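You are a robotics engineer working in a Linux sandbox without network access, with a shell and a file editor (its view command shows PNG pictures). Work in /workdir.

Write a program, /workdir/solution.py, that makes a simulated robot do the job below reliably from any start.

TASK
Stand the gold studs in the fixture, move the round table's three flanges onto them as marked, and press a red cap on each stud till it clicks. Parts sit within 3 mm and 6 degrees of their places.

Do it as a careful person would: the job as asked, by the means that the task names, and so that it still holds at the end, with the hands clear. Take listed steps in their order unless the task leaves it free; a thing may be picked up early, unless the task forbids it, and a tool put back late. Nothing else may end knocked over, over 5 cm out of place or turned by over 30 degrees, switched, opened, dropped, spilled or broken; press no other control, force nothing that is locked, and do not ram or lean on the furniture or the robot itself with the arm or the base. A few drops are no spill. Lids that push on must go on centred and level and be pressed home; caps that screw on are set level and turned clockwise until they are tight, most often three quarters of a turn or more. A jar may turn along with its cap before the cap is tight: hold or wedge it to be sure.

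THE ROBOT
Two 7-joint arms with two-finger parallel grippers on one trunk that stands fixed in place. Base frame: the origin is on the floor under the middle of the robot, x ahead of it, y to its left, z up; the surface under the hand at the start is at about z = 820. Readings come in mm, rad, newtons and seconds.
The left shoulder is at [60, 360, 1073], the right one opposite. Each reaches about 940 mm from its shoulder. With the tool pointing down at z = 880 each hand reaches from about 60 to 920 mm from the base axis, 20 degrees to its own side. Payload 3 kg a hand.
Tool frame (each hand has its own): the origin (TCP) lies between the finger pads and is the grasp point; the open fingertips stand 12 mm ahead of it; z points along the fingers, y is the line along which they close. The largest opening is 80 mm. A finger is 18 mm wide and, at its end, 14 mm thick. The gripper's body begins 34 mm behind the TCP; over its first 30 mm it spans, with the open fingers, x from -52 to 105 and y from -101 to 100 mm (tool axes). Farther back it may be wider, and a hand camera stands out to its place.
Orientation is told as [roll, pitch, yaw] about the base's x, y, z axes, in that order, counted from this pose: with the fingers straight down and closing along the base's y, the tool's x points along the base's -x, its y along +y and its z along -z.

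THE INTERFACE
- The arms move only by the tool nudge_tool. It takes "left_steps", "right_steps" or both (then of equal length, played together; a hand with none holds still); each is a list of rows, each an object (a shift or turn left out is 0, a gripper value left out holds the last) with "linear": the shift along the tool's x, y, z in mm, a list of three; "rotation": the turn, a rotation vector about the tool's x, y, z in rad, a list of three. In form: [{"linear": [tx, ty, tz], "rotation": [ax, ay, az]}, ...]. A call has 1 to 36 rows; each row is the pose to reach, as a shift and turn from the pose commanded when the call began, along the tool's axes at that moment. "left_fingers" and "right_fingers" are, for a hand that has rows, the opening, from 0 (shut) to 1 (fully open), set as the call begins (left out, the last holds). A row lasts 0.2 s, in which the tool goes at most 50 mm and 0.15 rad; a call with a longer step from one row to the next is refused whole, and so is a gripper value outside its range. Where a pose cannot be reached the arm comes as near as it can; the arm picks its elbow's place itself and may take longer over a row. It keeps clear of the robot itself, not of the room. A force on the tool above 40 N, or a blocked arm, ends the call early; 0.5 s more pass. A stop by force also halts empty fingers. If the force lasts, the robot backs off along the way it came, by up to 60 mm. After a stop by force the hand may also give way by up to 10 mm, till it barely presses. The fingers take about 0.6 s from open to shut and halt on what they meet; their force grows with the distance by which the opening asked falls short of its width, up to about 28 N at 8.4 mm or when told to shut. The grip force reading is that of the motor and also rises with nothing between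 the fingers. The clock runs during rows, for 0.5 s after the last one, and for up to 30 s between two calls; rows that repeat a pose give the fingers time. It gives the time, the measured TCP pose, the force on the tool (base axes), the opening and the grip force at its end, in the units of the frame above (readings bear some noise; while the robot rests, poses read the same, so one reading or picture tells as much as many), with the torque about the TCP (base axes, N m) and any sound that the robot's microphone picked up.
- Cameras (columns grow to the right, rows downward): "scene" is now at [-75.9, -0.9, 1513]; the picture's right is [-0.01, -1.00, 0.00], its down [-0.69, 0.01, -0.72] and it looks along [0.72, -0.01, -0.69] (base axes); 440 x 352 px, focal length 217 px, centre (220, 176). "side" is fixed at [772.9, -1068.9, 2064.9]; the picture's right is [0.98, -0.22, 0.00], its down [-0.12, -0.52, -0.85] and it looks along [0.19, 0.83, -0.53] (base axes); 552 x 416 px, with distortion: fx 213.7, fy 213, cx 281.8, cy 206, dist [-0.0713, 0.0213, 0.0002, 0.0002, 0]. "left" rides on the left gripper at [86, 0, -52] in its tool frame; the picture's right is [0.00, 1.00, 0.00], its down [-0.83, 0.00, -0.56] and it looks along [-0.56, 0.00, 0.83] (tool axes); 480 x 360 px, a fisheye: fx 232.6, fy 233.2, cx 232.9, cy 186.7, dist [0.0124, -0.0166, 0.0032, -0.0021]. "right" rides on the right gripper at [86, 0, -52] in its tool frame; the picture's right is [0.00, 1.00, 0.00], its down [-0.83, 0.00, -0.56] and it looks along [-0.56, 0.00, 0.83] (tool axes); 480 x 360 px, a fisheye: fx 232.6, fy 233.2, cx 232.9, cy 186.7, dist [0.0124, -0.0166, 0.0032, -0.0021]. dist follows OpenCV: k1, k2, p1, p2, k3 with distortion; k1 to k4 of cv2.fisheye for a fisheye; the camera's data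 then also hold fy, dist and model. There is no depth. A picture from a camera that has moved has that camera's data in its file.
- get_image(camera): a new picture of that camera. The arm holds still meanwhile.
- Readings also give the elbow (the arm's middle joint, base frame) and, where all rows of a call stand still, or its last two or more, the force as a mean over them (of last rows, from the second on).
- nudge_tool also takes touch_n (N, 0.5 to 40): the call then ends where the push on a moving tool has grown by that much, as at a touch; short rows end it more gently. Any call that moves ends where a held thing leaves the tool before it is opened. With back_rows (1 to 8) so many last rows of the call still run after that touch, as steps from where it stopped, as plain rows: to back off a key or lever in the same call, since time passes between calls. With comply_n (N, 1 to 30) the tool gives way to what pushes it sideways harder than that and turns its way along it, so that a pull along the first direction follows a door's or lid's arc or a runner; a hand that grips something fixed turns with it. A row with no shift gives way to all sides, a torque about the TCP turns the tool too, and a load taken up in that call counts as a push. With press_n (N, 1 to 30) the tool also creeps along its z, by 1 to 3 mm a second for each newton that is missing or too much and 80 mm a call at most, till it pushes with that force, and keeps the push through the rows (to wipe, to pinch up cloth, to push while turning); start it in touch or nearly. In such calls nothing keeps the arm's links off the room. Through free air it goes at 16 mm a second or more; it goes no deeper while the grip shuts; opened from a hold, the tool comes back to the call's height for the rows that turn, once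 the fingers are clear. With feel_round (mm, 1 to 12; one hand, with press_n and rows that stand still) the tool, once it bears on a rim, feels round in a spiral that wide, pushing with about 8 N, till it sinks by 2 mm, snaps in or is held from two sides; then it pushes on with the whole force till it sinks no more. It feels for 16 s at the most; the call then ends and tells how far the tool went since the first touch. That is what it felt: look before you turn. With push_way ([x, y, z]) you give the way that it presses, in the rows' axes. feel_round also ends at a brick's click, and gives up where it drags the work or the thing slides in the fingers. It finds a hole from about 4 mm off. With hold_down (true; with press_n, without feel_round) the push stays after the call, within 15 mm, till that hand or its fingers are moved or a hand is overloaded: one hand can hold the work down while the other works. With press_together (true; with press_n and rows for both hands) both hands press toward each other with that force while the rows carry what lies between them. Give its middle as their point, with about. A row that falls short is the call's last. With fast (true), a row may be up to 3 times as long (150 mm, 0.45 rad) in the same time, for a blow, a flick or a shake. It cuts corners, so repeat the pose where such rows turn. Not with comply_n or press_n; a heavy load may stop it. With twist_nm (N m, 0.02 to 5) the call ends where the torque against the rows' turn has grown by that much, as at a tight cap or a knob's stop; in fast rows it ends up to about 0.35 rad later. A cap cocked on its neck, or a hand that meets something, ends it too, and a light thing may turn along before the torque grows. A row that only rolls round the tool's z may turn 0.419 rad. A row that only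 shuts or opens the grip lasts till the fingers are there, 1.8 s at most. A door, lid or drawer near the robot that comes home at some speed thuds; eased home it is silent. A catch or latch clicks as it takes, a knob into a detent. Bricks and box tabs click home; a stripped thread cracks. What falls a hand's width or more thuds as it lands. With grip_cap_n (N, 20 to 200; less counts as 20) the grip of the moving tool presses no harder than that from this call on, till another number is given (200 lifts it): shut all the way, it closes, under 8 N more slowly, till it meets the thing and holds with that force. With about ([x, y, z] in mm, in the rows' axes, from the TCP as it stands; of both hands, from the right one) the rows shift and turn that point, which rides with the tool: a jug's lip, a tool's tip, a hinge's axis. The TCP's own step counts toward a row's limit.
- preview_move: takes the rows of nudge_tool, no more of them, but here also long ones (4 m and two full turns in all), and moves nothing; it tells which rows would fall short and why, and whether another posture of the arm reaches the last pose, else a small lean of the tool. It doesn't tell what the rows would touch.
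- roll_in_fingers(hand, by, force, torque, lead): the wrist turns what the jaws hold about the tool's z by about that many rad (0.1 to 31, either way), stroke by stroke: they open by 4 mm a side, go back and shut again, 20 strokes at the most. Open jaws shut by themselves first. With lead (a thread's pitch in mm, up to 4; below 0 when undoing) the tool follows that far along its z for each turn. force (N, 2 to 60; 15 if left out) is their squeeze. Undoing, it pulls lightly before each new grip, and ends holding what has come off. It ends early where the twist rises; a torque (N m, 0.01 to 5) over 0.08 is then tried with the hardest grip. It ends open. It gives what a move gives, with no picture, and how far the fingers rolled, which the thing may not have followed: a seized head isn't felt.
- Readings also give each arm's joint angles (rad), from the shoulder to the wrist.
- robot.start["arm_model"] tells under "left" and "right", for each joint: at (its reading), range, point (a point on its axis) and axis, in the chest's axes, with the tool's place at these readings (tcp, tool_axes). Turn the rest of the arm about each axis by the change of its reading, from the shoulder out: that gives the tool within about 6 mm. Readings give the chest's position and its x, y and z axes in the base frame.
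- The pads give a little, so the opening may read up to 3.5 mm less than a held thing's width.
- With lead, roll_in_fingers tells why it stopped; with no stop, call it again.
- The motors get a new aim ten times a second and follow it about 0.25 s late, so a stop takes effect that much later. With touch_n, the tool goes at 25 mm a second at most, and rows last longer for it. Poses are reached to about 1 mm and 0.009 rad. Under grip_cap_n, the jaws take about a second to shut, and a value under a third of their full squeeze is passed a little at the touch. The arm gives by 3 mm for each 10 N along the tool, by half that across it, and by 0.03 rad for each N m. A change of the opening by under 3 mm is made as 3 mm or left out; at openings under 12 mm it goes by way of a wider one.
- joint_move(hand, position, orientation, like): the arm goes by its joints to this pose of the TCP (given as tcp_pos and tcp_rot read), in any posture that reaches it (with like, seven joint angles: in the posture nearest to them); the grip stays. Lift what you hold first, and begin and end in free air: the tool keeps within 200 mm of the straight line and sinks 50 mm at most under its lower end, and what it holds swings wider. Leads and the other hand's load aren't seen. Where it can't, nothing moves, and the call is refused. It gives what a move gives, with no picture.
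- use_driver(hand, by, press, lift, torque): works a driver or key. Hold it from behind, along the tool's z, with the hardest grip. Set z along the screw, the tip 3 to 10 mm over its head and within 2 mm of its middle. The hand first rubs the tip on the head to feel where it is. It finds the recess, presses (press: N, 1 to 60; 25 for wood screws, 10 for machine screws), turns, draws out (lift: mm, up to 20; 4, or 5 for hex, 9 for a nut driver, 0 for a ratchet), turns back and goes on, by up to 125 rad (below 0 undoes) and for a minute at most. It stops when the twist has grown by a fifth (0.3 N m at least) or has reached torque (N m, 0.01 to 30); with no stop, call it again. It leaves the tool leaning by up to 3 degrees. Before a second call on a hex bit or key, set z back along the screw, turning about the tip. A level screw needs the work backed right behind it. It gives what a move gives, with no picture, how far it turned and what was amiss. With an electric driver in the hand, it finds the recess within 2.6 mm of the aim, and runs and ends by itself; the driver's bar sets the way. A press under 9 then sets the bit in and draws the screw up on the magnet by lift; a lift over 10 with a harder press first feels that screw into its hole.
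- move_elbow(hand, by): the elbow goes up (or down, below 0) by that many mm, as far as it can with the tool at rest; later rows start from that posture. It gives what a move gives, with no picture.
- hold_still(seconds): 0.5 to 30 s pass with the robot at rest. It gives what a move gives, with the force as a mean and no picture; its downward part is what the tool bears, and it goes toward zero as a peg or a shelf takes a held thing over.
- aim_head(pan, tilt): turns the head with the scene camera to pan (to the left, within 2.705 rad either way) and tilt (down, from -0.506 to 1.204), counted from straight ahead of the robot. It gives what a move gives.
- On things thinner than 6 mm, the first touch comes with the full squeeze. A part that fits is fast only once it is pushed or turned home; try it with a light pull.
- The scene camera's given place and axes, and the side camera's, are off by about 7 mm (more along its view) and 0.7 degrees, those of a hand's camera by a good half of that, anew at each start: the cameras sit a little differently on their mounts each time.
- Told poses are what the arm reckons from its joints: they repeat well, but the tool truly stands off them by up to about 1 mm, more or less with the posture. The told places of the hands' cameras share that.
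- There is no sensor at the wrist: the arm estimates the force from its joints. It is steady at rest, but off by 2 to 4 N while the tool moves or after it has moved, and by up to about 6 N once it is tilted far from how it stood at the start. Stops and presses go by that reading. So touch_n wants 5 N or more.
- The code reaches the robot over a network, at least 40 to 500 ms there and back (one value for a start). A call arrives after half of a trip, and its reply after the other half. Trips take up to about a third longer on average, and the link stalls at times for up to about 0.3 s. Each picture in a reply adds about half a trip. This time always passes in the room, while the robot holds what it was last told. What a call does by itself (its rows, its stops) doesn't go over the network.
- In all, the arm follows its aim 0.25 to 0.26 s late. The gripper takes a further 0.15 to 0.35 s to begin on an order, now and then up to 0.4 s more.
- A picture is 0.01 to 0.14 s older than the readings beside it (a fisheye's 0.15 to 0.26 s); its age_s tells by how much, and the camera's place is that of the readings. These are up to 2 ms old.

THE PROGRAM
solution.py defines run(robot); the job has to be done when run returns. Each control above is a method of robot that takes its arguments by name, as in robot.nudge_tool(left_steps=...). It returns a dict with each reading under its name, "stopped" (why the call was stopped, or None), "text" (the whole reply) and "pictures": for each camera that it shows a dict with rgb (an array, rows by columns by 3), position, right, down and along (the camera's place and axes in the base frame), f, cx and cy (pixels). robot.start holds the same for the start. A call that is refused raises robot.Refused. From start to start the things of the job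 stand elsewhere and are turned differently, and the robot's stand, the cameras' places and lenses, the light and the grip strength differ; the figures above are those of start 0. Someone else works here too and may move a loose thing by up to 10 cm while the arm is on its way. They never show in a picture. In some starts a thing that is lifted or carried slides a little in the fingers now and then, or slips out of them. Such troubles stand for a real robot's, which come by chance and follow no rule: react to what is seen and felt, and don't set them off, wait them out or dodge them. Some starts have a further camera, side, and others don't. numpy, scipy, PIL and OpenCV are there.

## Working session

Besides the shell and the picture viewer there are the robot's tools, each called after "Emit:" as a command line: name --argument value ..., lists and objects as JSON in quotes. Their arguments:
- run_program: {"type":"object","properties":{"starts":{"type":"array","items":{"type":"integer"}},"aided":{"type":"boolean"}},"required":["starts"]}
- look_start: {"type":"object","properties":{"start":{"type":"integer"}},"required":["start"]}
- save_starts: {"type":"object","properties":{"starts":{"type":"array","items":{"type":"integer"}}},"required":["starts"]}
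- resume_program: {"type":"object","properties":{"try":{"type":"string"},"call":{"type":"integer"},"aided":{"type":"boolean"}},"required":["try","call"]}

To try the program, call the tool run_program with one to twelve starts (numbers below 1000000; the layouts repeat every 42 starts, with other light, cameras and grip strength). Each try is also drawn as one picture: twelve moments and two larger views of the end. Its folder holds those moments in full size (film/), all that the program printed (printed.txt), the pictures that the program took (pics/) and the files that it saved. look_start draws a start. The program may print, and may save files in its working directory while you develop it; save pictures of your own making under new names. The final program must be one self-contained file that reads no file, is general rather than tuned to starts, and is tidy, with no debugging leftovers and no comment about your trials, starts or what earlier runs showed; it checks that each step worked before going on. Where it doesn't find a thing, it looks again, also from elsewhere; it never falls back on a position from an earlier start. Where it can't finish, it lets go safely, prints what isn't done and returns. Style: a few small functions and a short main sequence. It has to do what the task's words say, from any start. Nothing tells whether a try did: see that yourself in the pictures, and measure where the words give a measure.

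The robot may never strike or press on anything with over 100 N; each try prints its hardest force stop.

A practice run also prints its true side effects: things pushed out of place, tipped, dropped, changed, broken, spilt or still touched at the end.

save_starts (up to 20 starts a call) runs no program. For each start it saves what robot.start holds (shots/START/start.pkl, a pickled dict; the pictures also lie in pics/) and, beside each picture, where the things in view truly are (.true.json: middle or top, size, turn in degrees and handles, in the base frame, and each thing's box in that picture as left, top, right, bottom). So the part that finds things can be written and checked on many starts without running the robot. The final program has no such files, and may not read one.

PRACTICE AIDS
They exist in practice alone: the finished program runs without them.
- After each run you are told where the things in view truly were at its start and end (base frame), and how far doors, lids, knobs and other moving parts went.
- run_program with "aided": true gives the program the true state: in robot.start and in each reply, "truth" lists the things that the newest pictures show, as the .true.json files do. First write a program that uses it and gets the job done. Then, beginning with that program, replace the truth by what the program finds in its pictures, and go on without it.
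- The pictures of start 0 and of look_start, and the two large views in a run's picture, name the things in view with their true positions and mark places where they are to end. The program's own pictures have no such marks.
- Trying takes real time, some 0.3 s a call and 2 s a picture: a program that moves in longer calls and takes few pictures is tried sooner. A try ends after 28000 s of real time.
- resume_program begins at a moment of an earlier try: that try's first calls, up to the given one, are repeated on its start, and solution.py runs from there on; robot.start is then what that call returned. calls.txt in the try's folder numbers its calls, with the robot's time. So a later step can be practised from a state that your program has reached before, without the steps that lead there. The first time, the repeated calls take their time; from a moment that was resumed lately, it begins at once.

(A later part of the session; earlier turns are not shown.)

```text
truly, at the end (base frame, mm): gold stud middle [525.0, 29.0, 851.0], turned 156.0 degrees; gold stud middle [526.0, 279.0, 851.0], turned -73.0 degrees; gold stud middle [525.0, 246.0, 851.0], turned 102.0 degrees; brass flange middle [527.0, 325.0, 839.0], turned -90.0 degrees; copper flange middle [525.0, 200.0, 839.0], turned 90.0 degrees; blue flange middle [524.0, 75.0, 839.0], turned -90.0 degrees; red thread cap middle [525.0, 121.0, 860.0], turned 15.0 degrees; red thread cap middle [525.0, 29.0, 860.0], turned -76.0 degrees; red thread cap middle [525.0, 246.0, 860.0], turned -18.0 degrees; red thread cap middle [524.0, 154.0, 860.0], turned -15.0 degrees; red thread cap middle [526.0, 279.0, 860.0], turned 18.0 degrees; zinc-plated flange middle [606.0, 518.0, 839.0], turned 170.0 degrees; blackened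 flange middle [606.0, 518.0, 833.0], turned 80.0 degrees; green tray middle [606.0, 518.0, 840.0], turned -100.0 degrees; hole gauge middle [690.0, -510.0, 835.0], turned -90.0 degrees; brass nut middle [667.0, -604.0, 830.0], turned -87.0 degrees
truly, parts that move: round table index button slides from 0 (shut) to 4 (open) mm: -0 at the start, -0 to -0 on the way, -0 at the end; small round table turns from 0 (shut) to 360 (open) degrees: 0 at the start, 0 to 0 on the way, 0 at the end; round table power switch turns from 0 (shut) to 90 (open) degrees: 0 at the start, 0 to 0 on the way, 0 at the end; gauge plunger slides from 0 (shut) to 70 (open) mm: 0 at the start, 0 to 0 on the way, 0 at the end; upper bench drawer slides from 0 (shut) to 360 (open) mm: 0 at the start, 0 to 0 on the way, 0 at the end; scale power button slides from 0 (shut) to 4 (open) mm: -0 at the start, -0 to -0 on the way, -0 at the end; first press button slides from 0 (shut) to 4 (open) mm: -0 at the start, -0 to -0 on the way, -0 at the end; reset button slides from 0 (shut) to 4 (open) mm: -0 at the start, -0 to -0 on the way, -0 at the end
[241] Setback: a stud has slipped out
[274] Setback: a stud has slipped out
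[1395] Setback: a copper is not where it was
[1485] Setback: a copper has slipped out
[1832] Done.

start 175: the program ran to its end; ended at 1468 s after 758 calls; force stops 0; side effects: none; picture: runs/035_start175/film.png
truly, at the start (base frame, mm): gold stud middle [705.0, 193.0, 838.0], turned -71.0 degrees; gold stud middle [770.0, 176.0, 838.0], turned -179.0 degrees; gold stud middle [654.0, -313.0, 838.0], turned -93.0 degrees; gold stud middle [605.0, 70.0, 838.0], turned 132.0 degrees; gold stud middle [652.0, -185.0, 843.0], turned -90.0 degrees; gold stud middle [601.0, -315.0, 838.0], turned 39.0 degrees; brass flange middle [877.0, 152.0, 894.0], turned -83.0 degrees; copper flange middle [878.0, 375.0, 893.0], turned 93.0 degrees; blue flange middle [737.0, 275.0, 891.0], turned -90.0 degrees; red thread cap middle [749.0, -287.0, 827.0], turned -2.0 degrees; red thread cap middle [543.0, -62.0, 827.0], turned -7.0 degrees; red thread cap middle [750.0, -220.0, 827.0], turned 105.0 degrees; red thread cap middle [582.0, 30.0, 827.0], turned 61.0 degrees; red thread cap middle [706.0, -214.0, 827.0], turned -134.0 degrees; red thread cap middle [641.0, -261.0, 827.0], turned 88.0 degrees; round table index button middle [681.0, -9.0, 865.0], slid to -0.0 (shut 0.0, open 4.0)
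truly, at the end (base frame, mm): gold stud middle [842.0, 101.0, 838.0], turned -145.0 degrees; gold stud middle [436.0, -27.0, 838.0], turned -93.0 degrees; gold stud middle [436.0, 172.0, 838.0], turned 133.0 degrees; gold stud middle [652.0, -185.0, 843.0], turned -90.0 degrees; gold stud middle [435.0, -138.0, 838.0], turned 39.0 degrees; brass flange middle [877.0, 152.0, 894.0], turned -83.0 degrees; copper flange middle [878.0, 375.0, 893.0], turned 93.0 degrees; blue flange middle [737.0, 275.0, 891.0], turned -90.0 degrees; red thread cap middle [435.0, 126.0, 832.0], turned -33.0 degrees; red thread cap middle [435.0, -69.0, 832.0], turned 90.0 degrees; red thread cap middle [436.0, -181.0, 832.0], turned 15.0 degrees; red thread cap middle [434.0, 18.0, 832.0], turned 165.0 degrees; red thread cap middle [437.0, -224.0, 832.0], turned 15.0 degrees; red thread cap middle [435.0, 81.0, 832.0], turned -103.0 degrees; zinc-plated flange middle [688.0, 635.0, 839.0], turned 169.0 degrees; blackened flange middle [688.0, 635.0, 833.0], turned 79.0 degrees
truly, parts that move: round table index button slides from 0 (shut) to 4 (open) mm: -0 at the start, -0 to -0 on the way, -0 at the end; round table power switch turns from 0 (shut) to 90 (open) degrees: 0 at the start, 0 to 0 on the way, 0 at the end; small round table turns from 0 (shut) to 360 (open) degrees: 0 at the start, 0 to 0 on the way, 0 at the end; upper bench drawer slides from 0 (shut) to 360 (open) mm: 0 at the start, 0 to 0 on the way, 0 at the end; scale power button slides from 0 (shut) to 4 (open) mm: -0 at the start, -0 to -0 on the way, -0 at the end; gauge plunger slides from 0 (shut) to 70 (open) mm: 0 at the start, 0 to 0 on the way, 0 at the end; scale tare button slides from 0 (shut)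 to 4 (open) mm: -0 at the start, -0 to -0 on the way, -0 at the end; first press button slides from 0 (shut) to 4 (open) mm: -0 at the start, -0 to -0 on the way, -0 at the end
[302] Setback: a cap is not where it was
[329] Setback: a cap has slipped out
[681] Setback: the right hand did not get there (out of reach)
[995] Setback: a stud is out of reach
[1039] Setback: a stud is out of reach
[1091] Setback: a stud is out of reach
[1143] Setback: a stud is out of reach
[1195] Setback: a stud is out of reach
[1468] Not done: 1 brass flange not in place, 1 copper flange not in place, 1 blue flange not in place, 6 stud not in

start 176: the program ran to its end; ended at 1754 s after 1169 calls; force stops 0; side effects: none; picture: runs/035_start176/film.png
truly, at the start (base frame, mm): gold stud middle [619.0, -465.0, 838.0], turned 21.0 degrees; gold stud middle [490.0, -393.0, 838.0], turned -43.0 degrees; gold stud middle [664.0, 32.0, 838.0], turned 101.0 degrees; gold stud middle [676.0, -63.0, 838.0], turned 63.0 degrees; gold stud middle [635.0, -364.0, 838.0], turned 165.0 degrees; gold stud middle [586.0, -419.0, 838.0], turned 135.0 degrees; brass flange middle [806.0, 25.0, 891.0], turned -145.0 degrees; copper flange middle [765.0, 253.0, 891.0], turned -180.0 degrees; blue flange middle [635.0, 152.0, 894.0], turned -90.0 degrees; red thread cap middle [573.0, -471.0, 827.0], turned -155.0 degrees; red thread cap middle [487.0, -98.0, 827.0], turned -172.0 degrees; red thread cap middle [582.0, 33.0, 827.0], turned 40.0 degrees; red thread cap middle [517.0, -173.0, 827.0], turned -19.0 degrees; red thread cap middle [587.0, -299.0, 827.0], turned -120.0 degrees; red thread cap middle [590.0, -266.0, 827.0], turned -77.0 degrees; stud middle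 [649.0, -289.0, 841.0], turned 88.0 degrees
truly, at the end (base frame, mm): gold stud middle [526.0, 71.0, 851.0], turned 142.0 degrees; gold stud middle [525.0, 196.0, 851.0], turned -141.0 degrees; gold stud middle [525.0, 229.0, 851.0], turned 166.0 degrees; brass flange middle [525.0, 275.0, 839.0], turned 90.0 degrees; copper flange middle [526.0, 150.0, 839.0], turned 90.0 degrees; blue flange middle [525.0, 25.0, 839.0], turned -90.0 degrees; red thread cap middle [526.0, 71.0, 860.0], turned 45.0 degrees; red thread cap middle [526.0, -21.0, 860.0], turned 45.0 degrees; red thread cap middle [525.0, 104.0, 860.0], turned 105.0 degrees; red thread cap middle [525.0, 229.0, 860.0], turned 13.0 degrees; red thread cap middle [525.0, 196.0, 860.0], turned 46.0 degrees; zinc-plated flange middle [580.0, 477.0, 839.0], turned -172.0 degrees; blackened flange middle [580.0, 477.0, 833.0], turned 98.0 degrees; green tray middle [580.0, 477.0, 840.0], turned -82.0 degrees; steel flange middle [580.0, 477.0, 827.0], turned -81.0 degrees; stud middle [691.0, -428.0, 827.0], turned -25.0 degrees
truly, parts that move: round table power switch turns from 0 (shut) to 90 (open) degrees: 0 at the start, 0 to 0 on the way, 0 at the end; small round table turns from 0 (shut) to 360 (open) degrees: -0 at the start, -0 to -0 on the way, 0 at the end; round table index button slides from 0 (shut) to 4 (open) mm: -0 at the start, -0 to -0 on the way, -0 at the end; scale power button slides from 0 (shut) to 4 (open) mm: -0 at the start, -0 to -0 on the way, -0 at the end; gauge plunger slides from 0 (shut) to 70 (open) mm: 0 at the start, 0 to 0 on the way, 0 at the end; scale tare button slides from 0 (shut) to 4 (open) mm: -0 at the start, -0 to -0 on the way, -0 at the end; scale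 pan slides from 0 (shut) to 8 (open) mm: -0 at the start, -0 to -0 on the way, -0 at the end; first press button slides from 0 (shut) to 4 (open) mm: -0 at the start, -0 to -0 on the way, -0 at the end
[139] Setback: a cap has slipped out
[277] Setback: a stud has slipped out
[1010] Setback: a stud has slipped out
[1039] Setback: the fingers missed a stud
[1168] Setback: a stud has slipped out
[1753] Done.

start 177: the program ran to its end; ended at 1572 s after 960 calls; force stops 0; side effects: none; picture: runs/035_start177/film.png
truly, at the start (base frame, mm): gold stud middle [659.0, 302.0, 842.0], turned 155.0 degrees; gold stud middle [708.0, 316.0, 838.0], turned -164.0 degrees; gold stud middle [685.0, -112.0, 838.0], turned -172.0 degrees; gold stud middle [700.0, -255.0, 838.0], turned -6.0 degrees; gold stud middle [704.0, -212.0, 838.0], turned 143.0 degrees; gold stud middle [584.0, 36.0, 838.0], turned -79.0 degrees; brass flange middle [917.0, 207.0, 894.0], turned 39.0 degrees; copper flange middle [916.0, 430.0, 894.0], turned -167.0 degrees; blue flange middle [720.0, 362.0, 893.0], turned -78.0 degrees; red thread cap middle [687.0, -136.0, 827.0], turned 0.0 degrees; red thread cap middle [646.0, -21.0, 835.0], turned -36.0 degrees; red thread cap middle [759.0, 162.0, 827.0], turned -147.0 degrees; red thread cap middle [615.0, 75.0, 827.0], turned -161.0 degrees; red thread cap middle [754.0, -170.0, 827.0], turned 147.0 degrees; red thread cap middle [593.0, 115.0, 827.0], turned -77.0 degrees; stud middle [749.0, -89.0, 841.0], turned 88.0 degrees
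truly, at the end (base frame, mm): gold stud middle [626.0, 304.0, 851.0], turned -143.0 degrees; gold stud middle [626.0, 179.0, 851.0], turned 156.0 degrees; gold stud middle [626.0, 429.0, 851.0], turned 138.0 degrees; gold stud middle [626.0, 396.0, 851.0], turned -72.0 degrees; brass flange middle [626.0, 476.0, 839.0], turned 90.0 degrees; copper flange middle [625.0, 351.0, 839.0], turned 90.0 degrees; blue flange middle [625.0, 226.0, 839.0], turned 90.0 degrees; red thread cap middle [626.0, 179.0, 860.0], turned -15.0 degrees; red thread cap middle [626.0, 429.0, 860.0], turned 135.0 degrees; red thread cap middle [626.0, 271.0, 860.0], turned 163.0 degrees; red thread cap middle [626.0, 396.0, 860.0], turned 169.0 degrees; red thread cap middle [626.0, 304.0, 860.0], turned 14.0 degrees; bare studded flange middle [685.0, -614.0, 837.0], turned -98.0 degrees; zinc-plated flange middle [718.0, 681.0, 839.0], turned 169.0 degrees; studded test flange middle [770.0, -500.0, 837.0], turned -87.0 degrees
truly, parts that move: round table power switch turns from 0 (shut) to 90 (open) degrees: 0 at the start, 0 to 0 on the way, 0 at the end; small round table turns from 0 (shut) to 360 (open) degrees: -0 at the start, -0 to -0 on the way, -0 at the end; round table index button slides from 0 (shut) to 4 (open) mm: -0 at the start, -0 to -0 on the way, -0 at the end; upper bench drawer slides from 0 (shut) to 360 (open) mm: 0 at the start, 0 to 0 on the way, 0 at the end; scale power button slides from 0 (shut) to 4 (open) mm: -0 at the start, -0 to -0 on the way, -0 at the end; gauge plunger slides from 0 (shut) to 70 (open) mm: 0 at the start, 0 to 0 on the way, 0 at the end; scale tare button slides from 0 (shut) to 4 (open) mm: -0 at the start, -0 to -0 on the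 way, -0 at the end; scale pan slides from 0 (shut) to 8 (open) mm: -0 at the start, -0 to -0 on the way, -0 at the end
[260] Setback: the fingers missed a cap
[1572] Done.

start 186: the program ran to its end; ended at 3716 s after 2741 calls; force stops 0; side effects: none; picture: runs/035_start186/film.png
truly, at the start (base frame, mm): gold stud middle [772.0, -89.0, 838.0], turned -34.0 degrees; gold stud middle [580.0, 33.0, 838.0], turned -72.0 degrees; gold stud middle [727.0, 138.0, 838.0], turned 28.0 degrees; gold stud middle [674.0, -377.0, 838.0], turned -82.0 degrees; gold stud middle [737.0, -357.0, 838.0], turned 104.0 degrees; brass flange middle [930.0, 115.0, 893.0], turned 130.0 degrees; copper flange middle [910.0, 333.0, 894.0], turned 86.0 degrees; blue flange middle [737.0, 225.0, 891.0], turned -90.0 degrees; red thread cap middle [634.0, -346.0, 827.0], turned 69.0 degrees; red thread cap middle [587.0, -328.0, 827.0], turned -78.0 degrees; red thread cap middle [695.0, -197.0, 827.0], turned -20.0 degrees; red thread cap middle [697.0, -340.0, 827.0], turned -105.0 degrees; red thread cap middle [621.0, -76.0, 827.0], turned -37.0 degrees; red thread cap middle [646.0, -216.0, 835.0], turned 88.0 degrees; round table power switch middle [681.0, 2.0, 872.0], turned to 0.0 degrees (shut 0.0, open 90.0); round table index button middle [681.0, -59.0, 865.0], slid to -0.0 (shut 0.0, open 4.0)
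truly, at the end (base frame, mm): gold stud middle [626.0, 204.0, 851.0], turned 26.0 degrees; gold stud middle [625.0, 79.0, 851.0], turned -19.0 degrees; gold stud middle [625.0, 171.0, 851.0], turned 99.0 degrees; gold stud middle [431.0, 141.0, 838.0], turned 84.0 degrees; brass flange middle [424.0, 185.0, 826.0], turned -81.0 degrees; copper flange middle [625.0, 250.0, 839.0], turned 89.0 degrees; blue flange middle [625.0, 126.0, 839.0], turned -90.0 degrees; red thread cap middle [431.0, 141.0, 847.0], turned 145.0 degrees; red thread cap middle [417.0, 230.0, 847.0], turned 76.0 degrees; red thread cap middle [625.0, 171.0, 860.0], turned -43.0 degrees; red thread cap middle [626.0, 296.0, 860.0], turned 45.0 degrees; red thread cap middle [625.0, 79.0, 860.0], turned 15.0 degrees; red thread cap middle [626.0, 204.0, 860.0], turned -1.0 degrees; zinc-plated flange middle [677.0, 565.0, 839.0], turned 168.0 degrees; blackened flange middle [677.0, 565.0, 833.0], turned 78.0 degrees; green tray middle [677.0, 565.0, 840.0], turned -102.0 degrees
truly, parts that move: round table power switch turns from 0 (shut) to 90 (open) degrees: 0 at the start, 0 to 0 on the way, 0 at the end; round table index button slides from 0 (shut) to 4 (open) mm: -0 at the start, -0 to -0 on the way, -0 at the end; small round table turns from 0 (shut) to 360 (open) degrees: 0 at the start, 0 to 0 on the way, -0 at the end; scale tare button slides from 0 (shut) to 4 (open) mm: -0 at the start, -0 to -0 on the way, -0 at the end; upper bench drawer slides from 0 (shut) to 360 (open) mm: 0 at the start, 0 to 0 on the way, 0 at the end; gauge plunger slides from 0 (shut) to 70 (open) mm: 0 at the start, 0 to 0 on the way, 0 at the end; scale pan slides from 0 (shut) to 8 (open) mm: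 -0 at the start, -0 to -0 on the way, -0 at the end; scale power button slides from 0 (shut) to 4 (open) mm: -0 at the start, -0 to -0 on the way, -0 at the end
[1085] Setback: a brass has slipped out
[1832] Setback: not all parts were found (stud)
[2143] Setback: not all parts were found (stud)
[2485] Setback: not all parts were found (stud)
[2788] Setback: not all parts were found (stud)
[3073] Setback: not all parts were found (stud)
[3397] Setback: not all parts were found (stud)
[3691] Setback: not all parts were found (stud)
[3711] Not done: time limit
[3715] Not done: 1 brass flange not in place, 2 stud not in place, 2 cap not in place

start 187: the program ran to its end; ended at 1223 s after 748 calls; force stops 0; side effects: none; picture: runs/035_start187/film.png
truly, at the start (base frame, mm): gold stud middle [489.0, -202.0, 838.0], turned 70.0 degrees; gold stud middle [507.0, 43.0, 827.0], turned -66.0 degrees; gold stud middle [506.0, 104.0, 838.0], turned -15.0 degrees; gold stud middle [633.0, -245.0, 838.0], turned 80.0 degrees; gold stud middle [619.0, -195.0, 838.0], turned -176.0 degrees; gold stud middle [657.0, 256.0, 838.0], turned -76.0 degrees; brass flange middle [824.0, 244.0, 893.0], turned 113.0 degrees; copper flange middle [812.0, 414.0, 894.0], turned -4.0 degrees; blue flange middle [667.0, 368.0, 891.0], turned 78.0 degrees; red thread cap middle [636.0, 191.0, 827.0], turned 173.0 degrees; red thread cap middle [680.0, 13.0, 827.0], turned 109.0 degrees; red thread cap middle [535.0, -278.0, 827.0], turned 75.0 degrees; red thread cap middle [556.0, -230.0, 827.0], turned 47.0 degrees; red thread cap middle [605.0, -5.0, 827.0], turned -14.0 degrees; red thread cap middle [562.0, -68.0, 835.0], turned 118.0 degrees; round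 table power switch middle [581.0, 102.0, 872.0], turned to 0.0 degrees (shut 0.0, open 90.0)
truly, at the end (base frame, mm): gold stud middle [524.0, 429.0, 851.0], turned 41.0 degrees; gold stud middle [524.0, 304.0, 851.0], turned -108.0 degrees; gold stud middle [526.0, 271.0, 851.0], turned 46.0 degrees; gold stud middle [525.0, 396.0, 851.0], turned 19.0 degrees; gold stud middle [526.0, 521.0, 851.0], turned -85.0 degrees; gold stud middle [525.0, 179.0, 851.0], turned -88.0 degrees; brass flange middle [824.0, 244.0, 893.0], turned 113.0 degrees; copper flange middle [812.0, 414.0, 894.0], turned -4.0 degrees; blue flange middle [590.0, 442.0, 825.0], turned 49.0 degrees; red thread cap middle [382.0, 22.0, 832.0], turned -15.0 degrees; red thread cap middle [382.0, 67.0, 832.0], turned 1.0 degrees; red thread cap middle [336.0, -219.0, 832.0], turned 15.0 degrees; red thread cap middle [337.0, -154.0, 832.0], turned -15.0 degrees; red thread cap middle [335.0, -109.0, 832.0], turned 44.0 degrees; red thread cap middle [337.0, 23.0, 832.0], turned 46.0 degrees; bare studded flange middle [585.0, -616.0, 837.0], turned -98.0 degrees
truly, parts that move: round table power switch turns from 0 (shut) to 90 (open) degrees: 0 at the start, 0 to 0 on the way, 0 at the end; small round table turns from 0 (shut) to 360 (open) degrees: 0 at the start, 0 to 0 on the way, 0 at the end; round table index button slides from 0 (shut) to 4 (open) mm: -0 at the start, -0 to -0 on the way, -0 at the end; upper bench drawer slides from 0 (shut) to 360 (open) mm: 0 at the start, 0 to 0 on the way, 0 at the end; scale tare button slides from 0 (shut) to 4 (open) mm: -0 at the start, -0 to -0 on the way, -0 at the end; gauge plunger slides from 0 (shut) to 70 (open) mm: 0 at the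 start, 0 to 0 on the way, 0 at the end; arbor press ram slides from 0 (shut) to 42 (open) mm: 0 at the start, 0 to 0 on the way, 0 at the end; scale pan slides from 0 (shut) to 8 (open) mm: -0 at the start, -0 to -0 on the way, -0 at the end
[1058] Setback: a blue has slipped out
[1068] Setback: a blue is out of reach
[1082] Setback: a blue is out of reach
[1121] Setback: a blue has slipped out
[1142] Setback: a blue is out of reach
[1154] Setback: a blue is out of reach
[1166] Setback: a blue is out of reach
[1182] Setback: a blue is out of reach
[1222] Not done: 1 brass flange not in place, 1 copper flange not in place, 1 blue flange not in place, 6 cap not in

start 188: the program ran to its end; ended at 1825 s after 1054 calls; force stops 0; side effects: none; picture: runs/035_start188/film.png
truly, at the start (base frame, mm): gold stud middle [509.0, -1.0, 838.0], turned 64.0 degrees; gold stud middle [481.0, -248.0, 838.0], turned -52.0 degrees; gold stud middle [488.0, -40.0, 838.0], turned 29.0 degrees; gold stud middle [582.0, 139.0, 827.0], turned -121.0 degrees; gold stud middle [539.0, -299.0, 838.0], turned -154.0 degrees; gold stud middle [617.0, -317.0, 838.0], turned -34.0 degrees; brass flange middle [826.0, 167.0, 893.0], turned -89.0 degrees; copper flange middle [829.0, 376.0, 893.0], turned -71.0 degrees; blue flange middle [657.0, 251.0, 894.0], turned 18.0 degrees; red thread cap middle [494.0, 146.0, 831.0], turned -12.0 degrees; red thread cap middle [611.0, -119.0, 827.0], turned 141.0 degrees; red thread cap middle [642.0, -275.0, 827.0], turned -45.0 degrees; red thread cap middle [663.0, -48.0, 827.0], turned -62.0 degrees; red thread cap middle [632.0, 156.0, 827.0], turned -55.0 degrees; red thread cap middle [558.0, -261.0, 827.0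], turned 89.0 degrees; gauge plunger middle [853.0, -315.0, 1027.0], slid to 0.0 (shut 0.0, open 70.0)
truly, at the end (base frame, mm): gold stud middle [525.0, 253.0, 851.0], turned 34.0 degrees; gold stud middle [526.0, 129.0, 851.0], turned -15.0 degrees; gold stud middle [525.0, 379.0, 851.0], turned 175.0 degrees; gold stud middle [524.0, 346.0, 851.0], turned -96.0 degrees; brass flange middle [525.0, 426.0, 839.0], turned 90.0 degrees; copper flange middle [525.0, 300.0, 839.0], turned -90.0 degrees; blue flange middle [525.0, 174.0, 839.0], turned -90.0 degrees; red thread cap middle [525.0, 253.0, 860.0], turned 24.0 degrees; red thread cap middle [525.0, 379.0, 860.0], turned -44.0 degrees; red thread cap middle [526.0, 129.0, 860.0], turned 101.0 degrees; red thread cap middle [524.0, 346.0, 860.0], turned 21.0 degrees; red thread cap middle [525.0, 221.0, 860.0], turned 25.0 degrees; bare studded flange middle [585.0, -665.0, 837.0], turned -99.0 degrees; brass nut middle [667.0, -504.0, 830.0], turned -87.0 degrees; zinc-plated flange middle [628.0, 640.0, 839.0], turned 177.0 degrees; blackened flange middle [628.0, 640.0, 833.0], turned 87.0 degrees
truly, parts that move: gauge plunger slides from 0 (shut) to 70 (open) mm: 0 at the start, 0 to 0 on the way, 0 at the end; small round table turns from 0 (shut) to 360 (open) degrees: -0 at the start, -0 to -0 on the way, 0 at the end; round table power switch turns from 0 (shut) to 90 (open) degrees: 0 at the start, 0 to 0 on the way, 0 at the end; round table index button slides from 0 (shut) to 4 (open) mm: -0 at the start, -0 to -0 on the way, -0 at the end; scale pan slides from 0 (shut) to 8 (open) mm: -0 at the start, -0 to -0 on the way, -0 at the end; first press button slides from 0 (shut) to 4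 (open) mm: -0 at the start, -0 to -0 on the way, -0 at the end; jog button slides from 0 (shut) to 4 (open) mm: -0 at the start, -0 to -0 on the way, -0 at the end; mode switch turns from 0 (shut) to 90 (open) degrees: -0 at the start, -0 to -0 on the way, -0 at the end
[697] Setback: a stud has slipped out
[1130] Setback: a stud has slipped out
[1581] Setback: a cap has slipped out
[1824] Done.

start 191: the program ran to its end; ended at 3702 s after 2234 calls; force stops 1, the hardest at 40 N; side effects: none; picture: runs/035_start191/film.png
truly, at the start (base frame, mm): gold stud middle [755.0, 240.0, 838.0], turned -179.0 degrees; gold stud middle [642.0, 101.0, 838.0], turned -69.0 degrees; gold stud middle [702.0, -131.0, 843.0], turned -90.0 degrees; gold stud middle [669.0, -43.0, 838.0], turned -73.0 degrees; gold stud middle [643.0, -271.0, 838.0], turned 23.0 degrees; gold stud middle [773.0, -205.0, 838.0], turned -71.0 degrees; brass flange middle [940.0, 185.0, 894.0], turned -15.0 degrees; copper flange middle [915.0, 403.0, 891.0], turned 180.0 degrees; blue flange middle [772.0, 302.0, 894.0], turned -64.0 degrees; red thread cap middle [647.0, 42.0, 827.0], turned 167.0 degrees; red thread cap middle [686.0, -250.0, 827.0], turned 107.0 degrees; red thread cap middle [784.0, -263.0, 827.0], turned 180.0 degrees; red thread cap middle [749.0, -257.0, 827.0], turned 102.0 degrees; red thread cap middle [738.0, -100.0, 827.0], turned 179.0 degrees; red thread cap middle [649.0, -1.0, 827.0], turned -86.0 degrees; round table power switch middle [731.0, 52.0, 872.0], turned to 0.0 degrees (shut 0.0, open 90.0)
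truly, at the end (base frame, mm): gold stud middle [675.0, 221.0, 851.0], turned -117.0 degrees; gold stud middle [676.0, 254.0, 851.0], turned 5.0 degrees; gold stud middle [675.0, 346.0, 851.0], turned -134.0 degrees; brass flange middle [475.0, 432.0, 826.0], turned -83.0 degrees; copper flange middle [675.0, 300.0, 839.0], turned -89.0 degrees; blue flange middle [675.0, 175.0, 839.0], turned -89.0 degrees; red thread cap middle [675.0, 128.0, 860.0], turned -15.0 degrees; red thread cap middle [471.0, 477.0, 847.0], turned 56.0 degrees; red thread cap middle [675.0, 346.0, 860.0], turned 106.0 degrees; red thread cap middle [482.0, 388.0, 847.0], turned 47.0 degrees; red thread cap middle [676.0, 254.0, 860.0], turned 135.0 degrees; red thread cap middle [675.0, 221.0, 860.0], turned -105.0 degrees; zinc-plated flange middle [738.0, 633.0, 839.0], turned -174.0 degrees; blackened flange middle [738.0, 633.0, 833.0], turned 96.0 degrees; green tray middle [738.0, 633.0, 840.0], turned -84.0 degrees; steel flange middle [738.0, 633.0, 827.0], turned -82.0 degrees
truly, parts that move: round table power switch turns from 0 (shut) to 90 (open) degrees: 0 at the start, 0 to 0 on the way, 0 at the end; small round table turns from 0 (shut) to 360 (open) degrees: -0 at the start, -0 to -0 on the way, -0 at the end; round table index button slides from 0 (shut) to 4 (open) mm: -0 at the start, -0 to -0 on the way, -0 at the end; upper bench drawer slides from 0 (shut) to 360 (open) mm: 0 at the start, 0 to 0 on the way, 0 at the end; gauge plunger slides from 0 (shut) to 70 (open) mm: 0 at the start, 0 to 0 on the way, 0 at the end; scale power button slides from 0 (shut) to 4 (open) mm: -0 at the start, -0 to -0 on the way, -0 at the end; scale tare button slides from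 0 (shut) to 4 (open) mm: -0 at the start, -0 to -0 on the way, -0 at the end; first press button slides from 0 (shut) to 4 (open) mm: -0 at the start, -0 to -0 on the way, -0 at the end
[170] Setback: a cap is not where it was
[989] Setback: a stud was out of the left hand's reach
[1314] Setback: a copper has slipped out
[1388] Setback: the fingers missed a copper
[1463] Setback: a copper has slipped out
[1540] Setback: the fingers missed a copper
[1615] Setback: the fingers missed a copper
[1689] Setback: the fingers missed a copper
[3696] Not done: time limit
[3702] Not done: 1 brass flange not in place, 2 stud not in place, 2 cap not in place

start 194: the program ran to its end; ended at 1784 s after 1241 calls; force stops 0; side effects: none; picture: runs/035_start194/film.png
truly, at the start (base frame, mm): gold stud middle [725.0, -234.0, 838.0], turned -10.0 degrees; gold stud middle [773.0, 24.0, 838.0], turned 1.0 degrees; gold stud middle [776.0, 125.0, 838.0], turned -154.0 degrees; gold stud middle [619.0, 36.0, 838.0], turned -96.0 degrees; gold stud middle [625.0, -282.0, 838.0], turned 119.0 degrees; gold stud middle [712.0, -179.0, 838.0], turned 76.0 degrees; brass flange middle [865.0, 197.0, 891.0], turned 0.0 degrees; copper flange middle [893.0, 412.0, 893.0], turned -72.0 degrees; blue flange middle [737.0, 325.0, 891.0], turned -90.0 degrees; red thread cap middle [715.0, 259.0, 827.0], turned 98.0 degrees; red thread cap middle [725.0, -5.0, 830.0], turned -5.0 degrees; red thread cap middle [637.0, -13.0, 835.0], turned 24.0 degrees; red thread cap middle [734.0, 186.0, 827.0], turned 12.0 degrees; red thread cap middle [667.0, -268.0, 827.0], turned -156.0 degrees; red thread cap middle [625.0, -116.0, 835.0], turned -50.0 degrees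; round table index button middle [681.0, 41.0, 865.0], slid to -0.0 (shut 0.0, open 4.0)
truly, at the end (base frame, mm): gold stud middle [626.0, 429.0, 851.0], turned -12.0 degrees; gold stud middle [626.0, 271.0, 851.0], turned 57.0 degrees; gold stud middle [626.0, 396.0, 851.0], turned 165.0 degrees; gold stud middle [625.0, 179.0, 851.0], turned 79.0 degrees; brass flange middle [626.0, 476.0, 839.0], turned -89.0 degrees; copper flange middle [626.0, 350.0, 839.0], turned 90.0 degrees; blue flange middle [625.0, 226.0, 839.0], turned 90.0 degrees; red thread cap middle [626.0, 271.0, 860.0], turned 16.0 degrees; red thread cap middle [626.0, 396.0, 860.0], turned -74.0 degrees; red thread cap middle [625.0, 179.0, 860.0], turned -75.0 degrees; red thread cap middle [625.0, 304.0, 860.0], turned -8.0 degrees; red thread cap middle [626.0, 429.0, 860.0], turned -45.0 degrees; bare studded flange middle [686.0, -615.0, 837.0], turned -99.0 degrees; brass nut middle [768.0, -454.0, 830.0], turned -87.0 degrees; studded test flange middle [770.0, -500.0, 837.0], turned -87.0 degrees
truly, parts that move: round table index button slides from 0 (shut) to 4 (open) mm: -0 at the start, -0 to -0 on the way, -0 at the end; round table power switch turns from 0 (shut) to 90 (open) degrees: 0 at the start, 0 to 0 on the way, 0 at the end; small round table turns from 0 (shut) to 360 (open) degrees: 0 at the start, 0 to 0 on the way, 0 at the end; gauge plunger slides from 0 (shut) to 70 (open) mm: 0 at the start, 0 to 0 on the way, 0 at the end; scale pan slides from 0 (shut) to 8 (open) mm: -0 at the start, -0 to -0 on the way, -0 at the end; scale power button slides from 0 (shut) to 4 (open) mm: -0 at the start, -0 to -0 on the way, -0 at the end; scale tare button slides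 from 0 (shut) to 4 (open) mm: -0 at the start, -0 to -0 on the way, -0 at the end; upper bench drawer slides from 0 (shut) to 360 (open) mm: 0 at the start, 0 to 0 on the way, 0 at the end
[508] Setback: a stud has slipped out
[544] Setback: a stud is not where it was
[599] Setback: a stud is not where it was
[718] Setback: a rake has slipped out
[894] Setback: a rake has slipped out
[1012] Setback: a stud has slipped out
[1173] Setback: a brass has slipped out
[1250] Setback: a brass has slipped out
[1783] Done.
```

```bash
cd /workdir; ls; wc -l src/*.py
```

```text
all_truth.json
ba.py
base.py
build.py
cam.py
centres.json
dev.py
ed.py
gs.sh
hl.sh
lg.sh
lib.py
mont.py
mount0.pkl
mounts.pkl
off.py
ol.py
orth.py
orth2.py
pics
runs
shots
sim0.py
solution.py
src
src_032
src_034
st.py
start0
t1.py
t_ba.py
t_cal.py
t_cap.py
t_cfg.py
t_chaos.py
t_det.py
t_drop.py
t_fine.py
t_fl.py
t_flg.py
t_gather.py
t_gr.py
t_grasp.py
t_hist.py
t_lab.py
t_map.py
t_map2.py
t_map3.py
t_probe.py
t_pt.py
t_put.py
t_rev.py
t_rk.py
t_rk2.py
t_rt.py
t_sheet.py
t_show.py
t_sl.py
t_spot.py
t_st.py
t_stats.py
t_survey.py
t_x.py
up.py
v
wire.py
  169 src/a_geom.py
  133 src/b_arm.py
  128 src/c_view.py
  120 src/d_station.py
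  221 src/e_parts.py
   91 src/f_cell.py
  193 src/g_look.py
  177 src/h_grip.py
   82 src/i_put.py
  246 src/j_rake.py
  236 src/k_job.py
 1796 total
```

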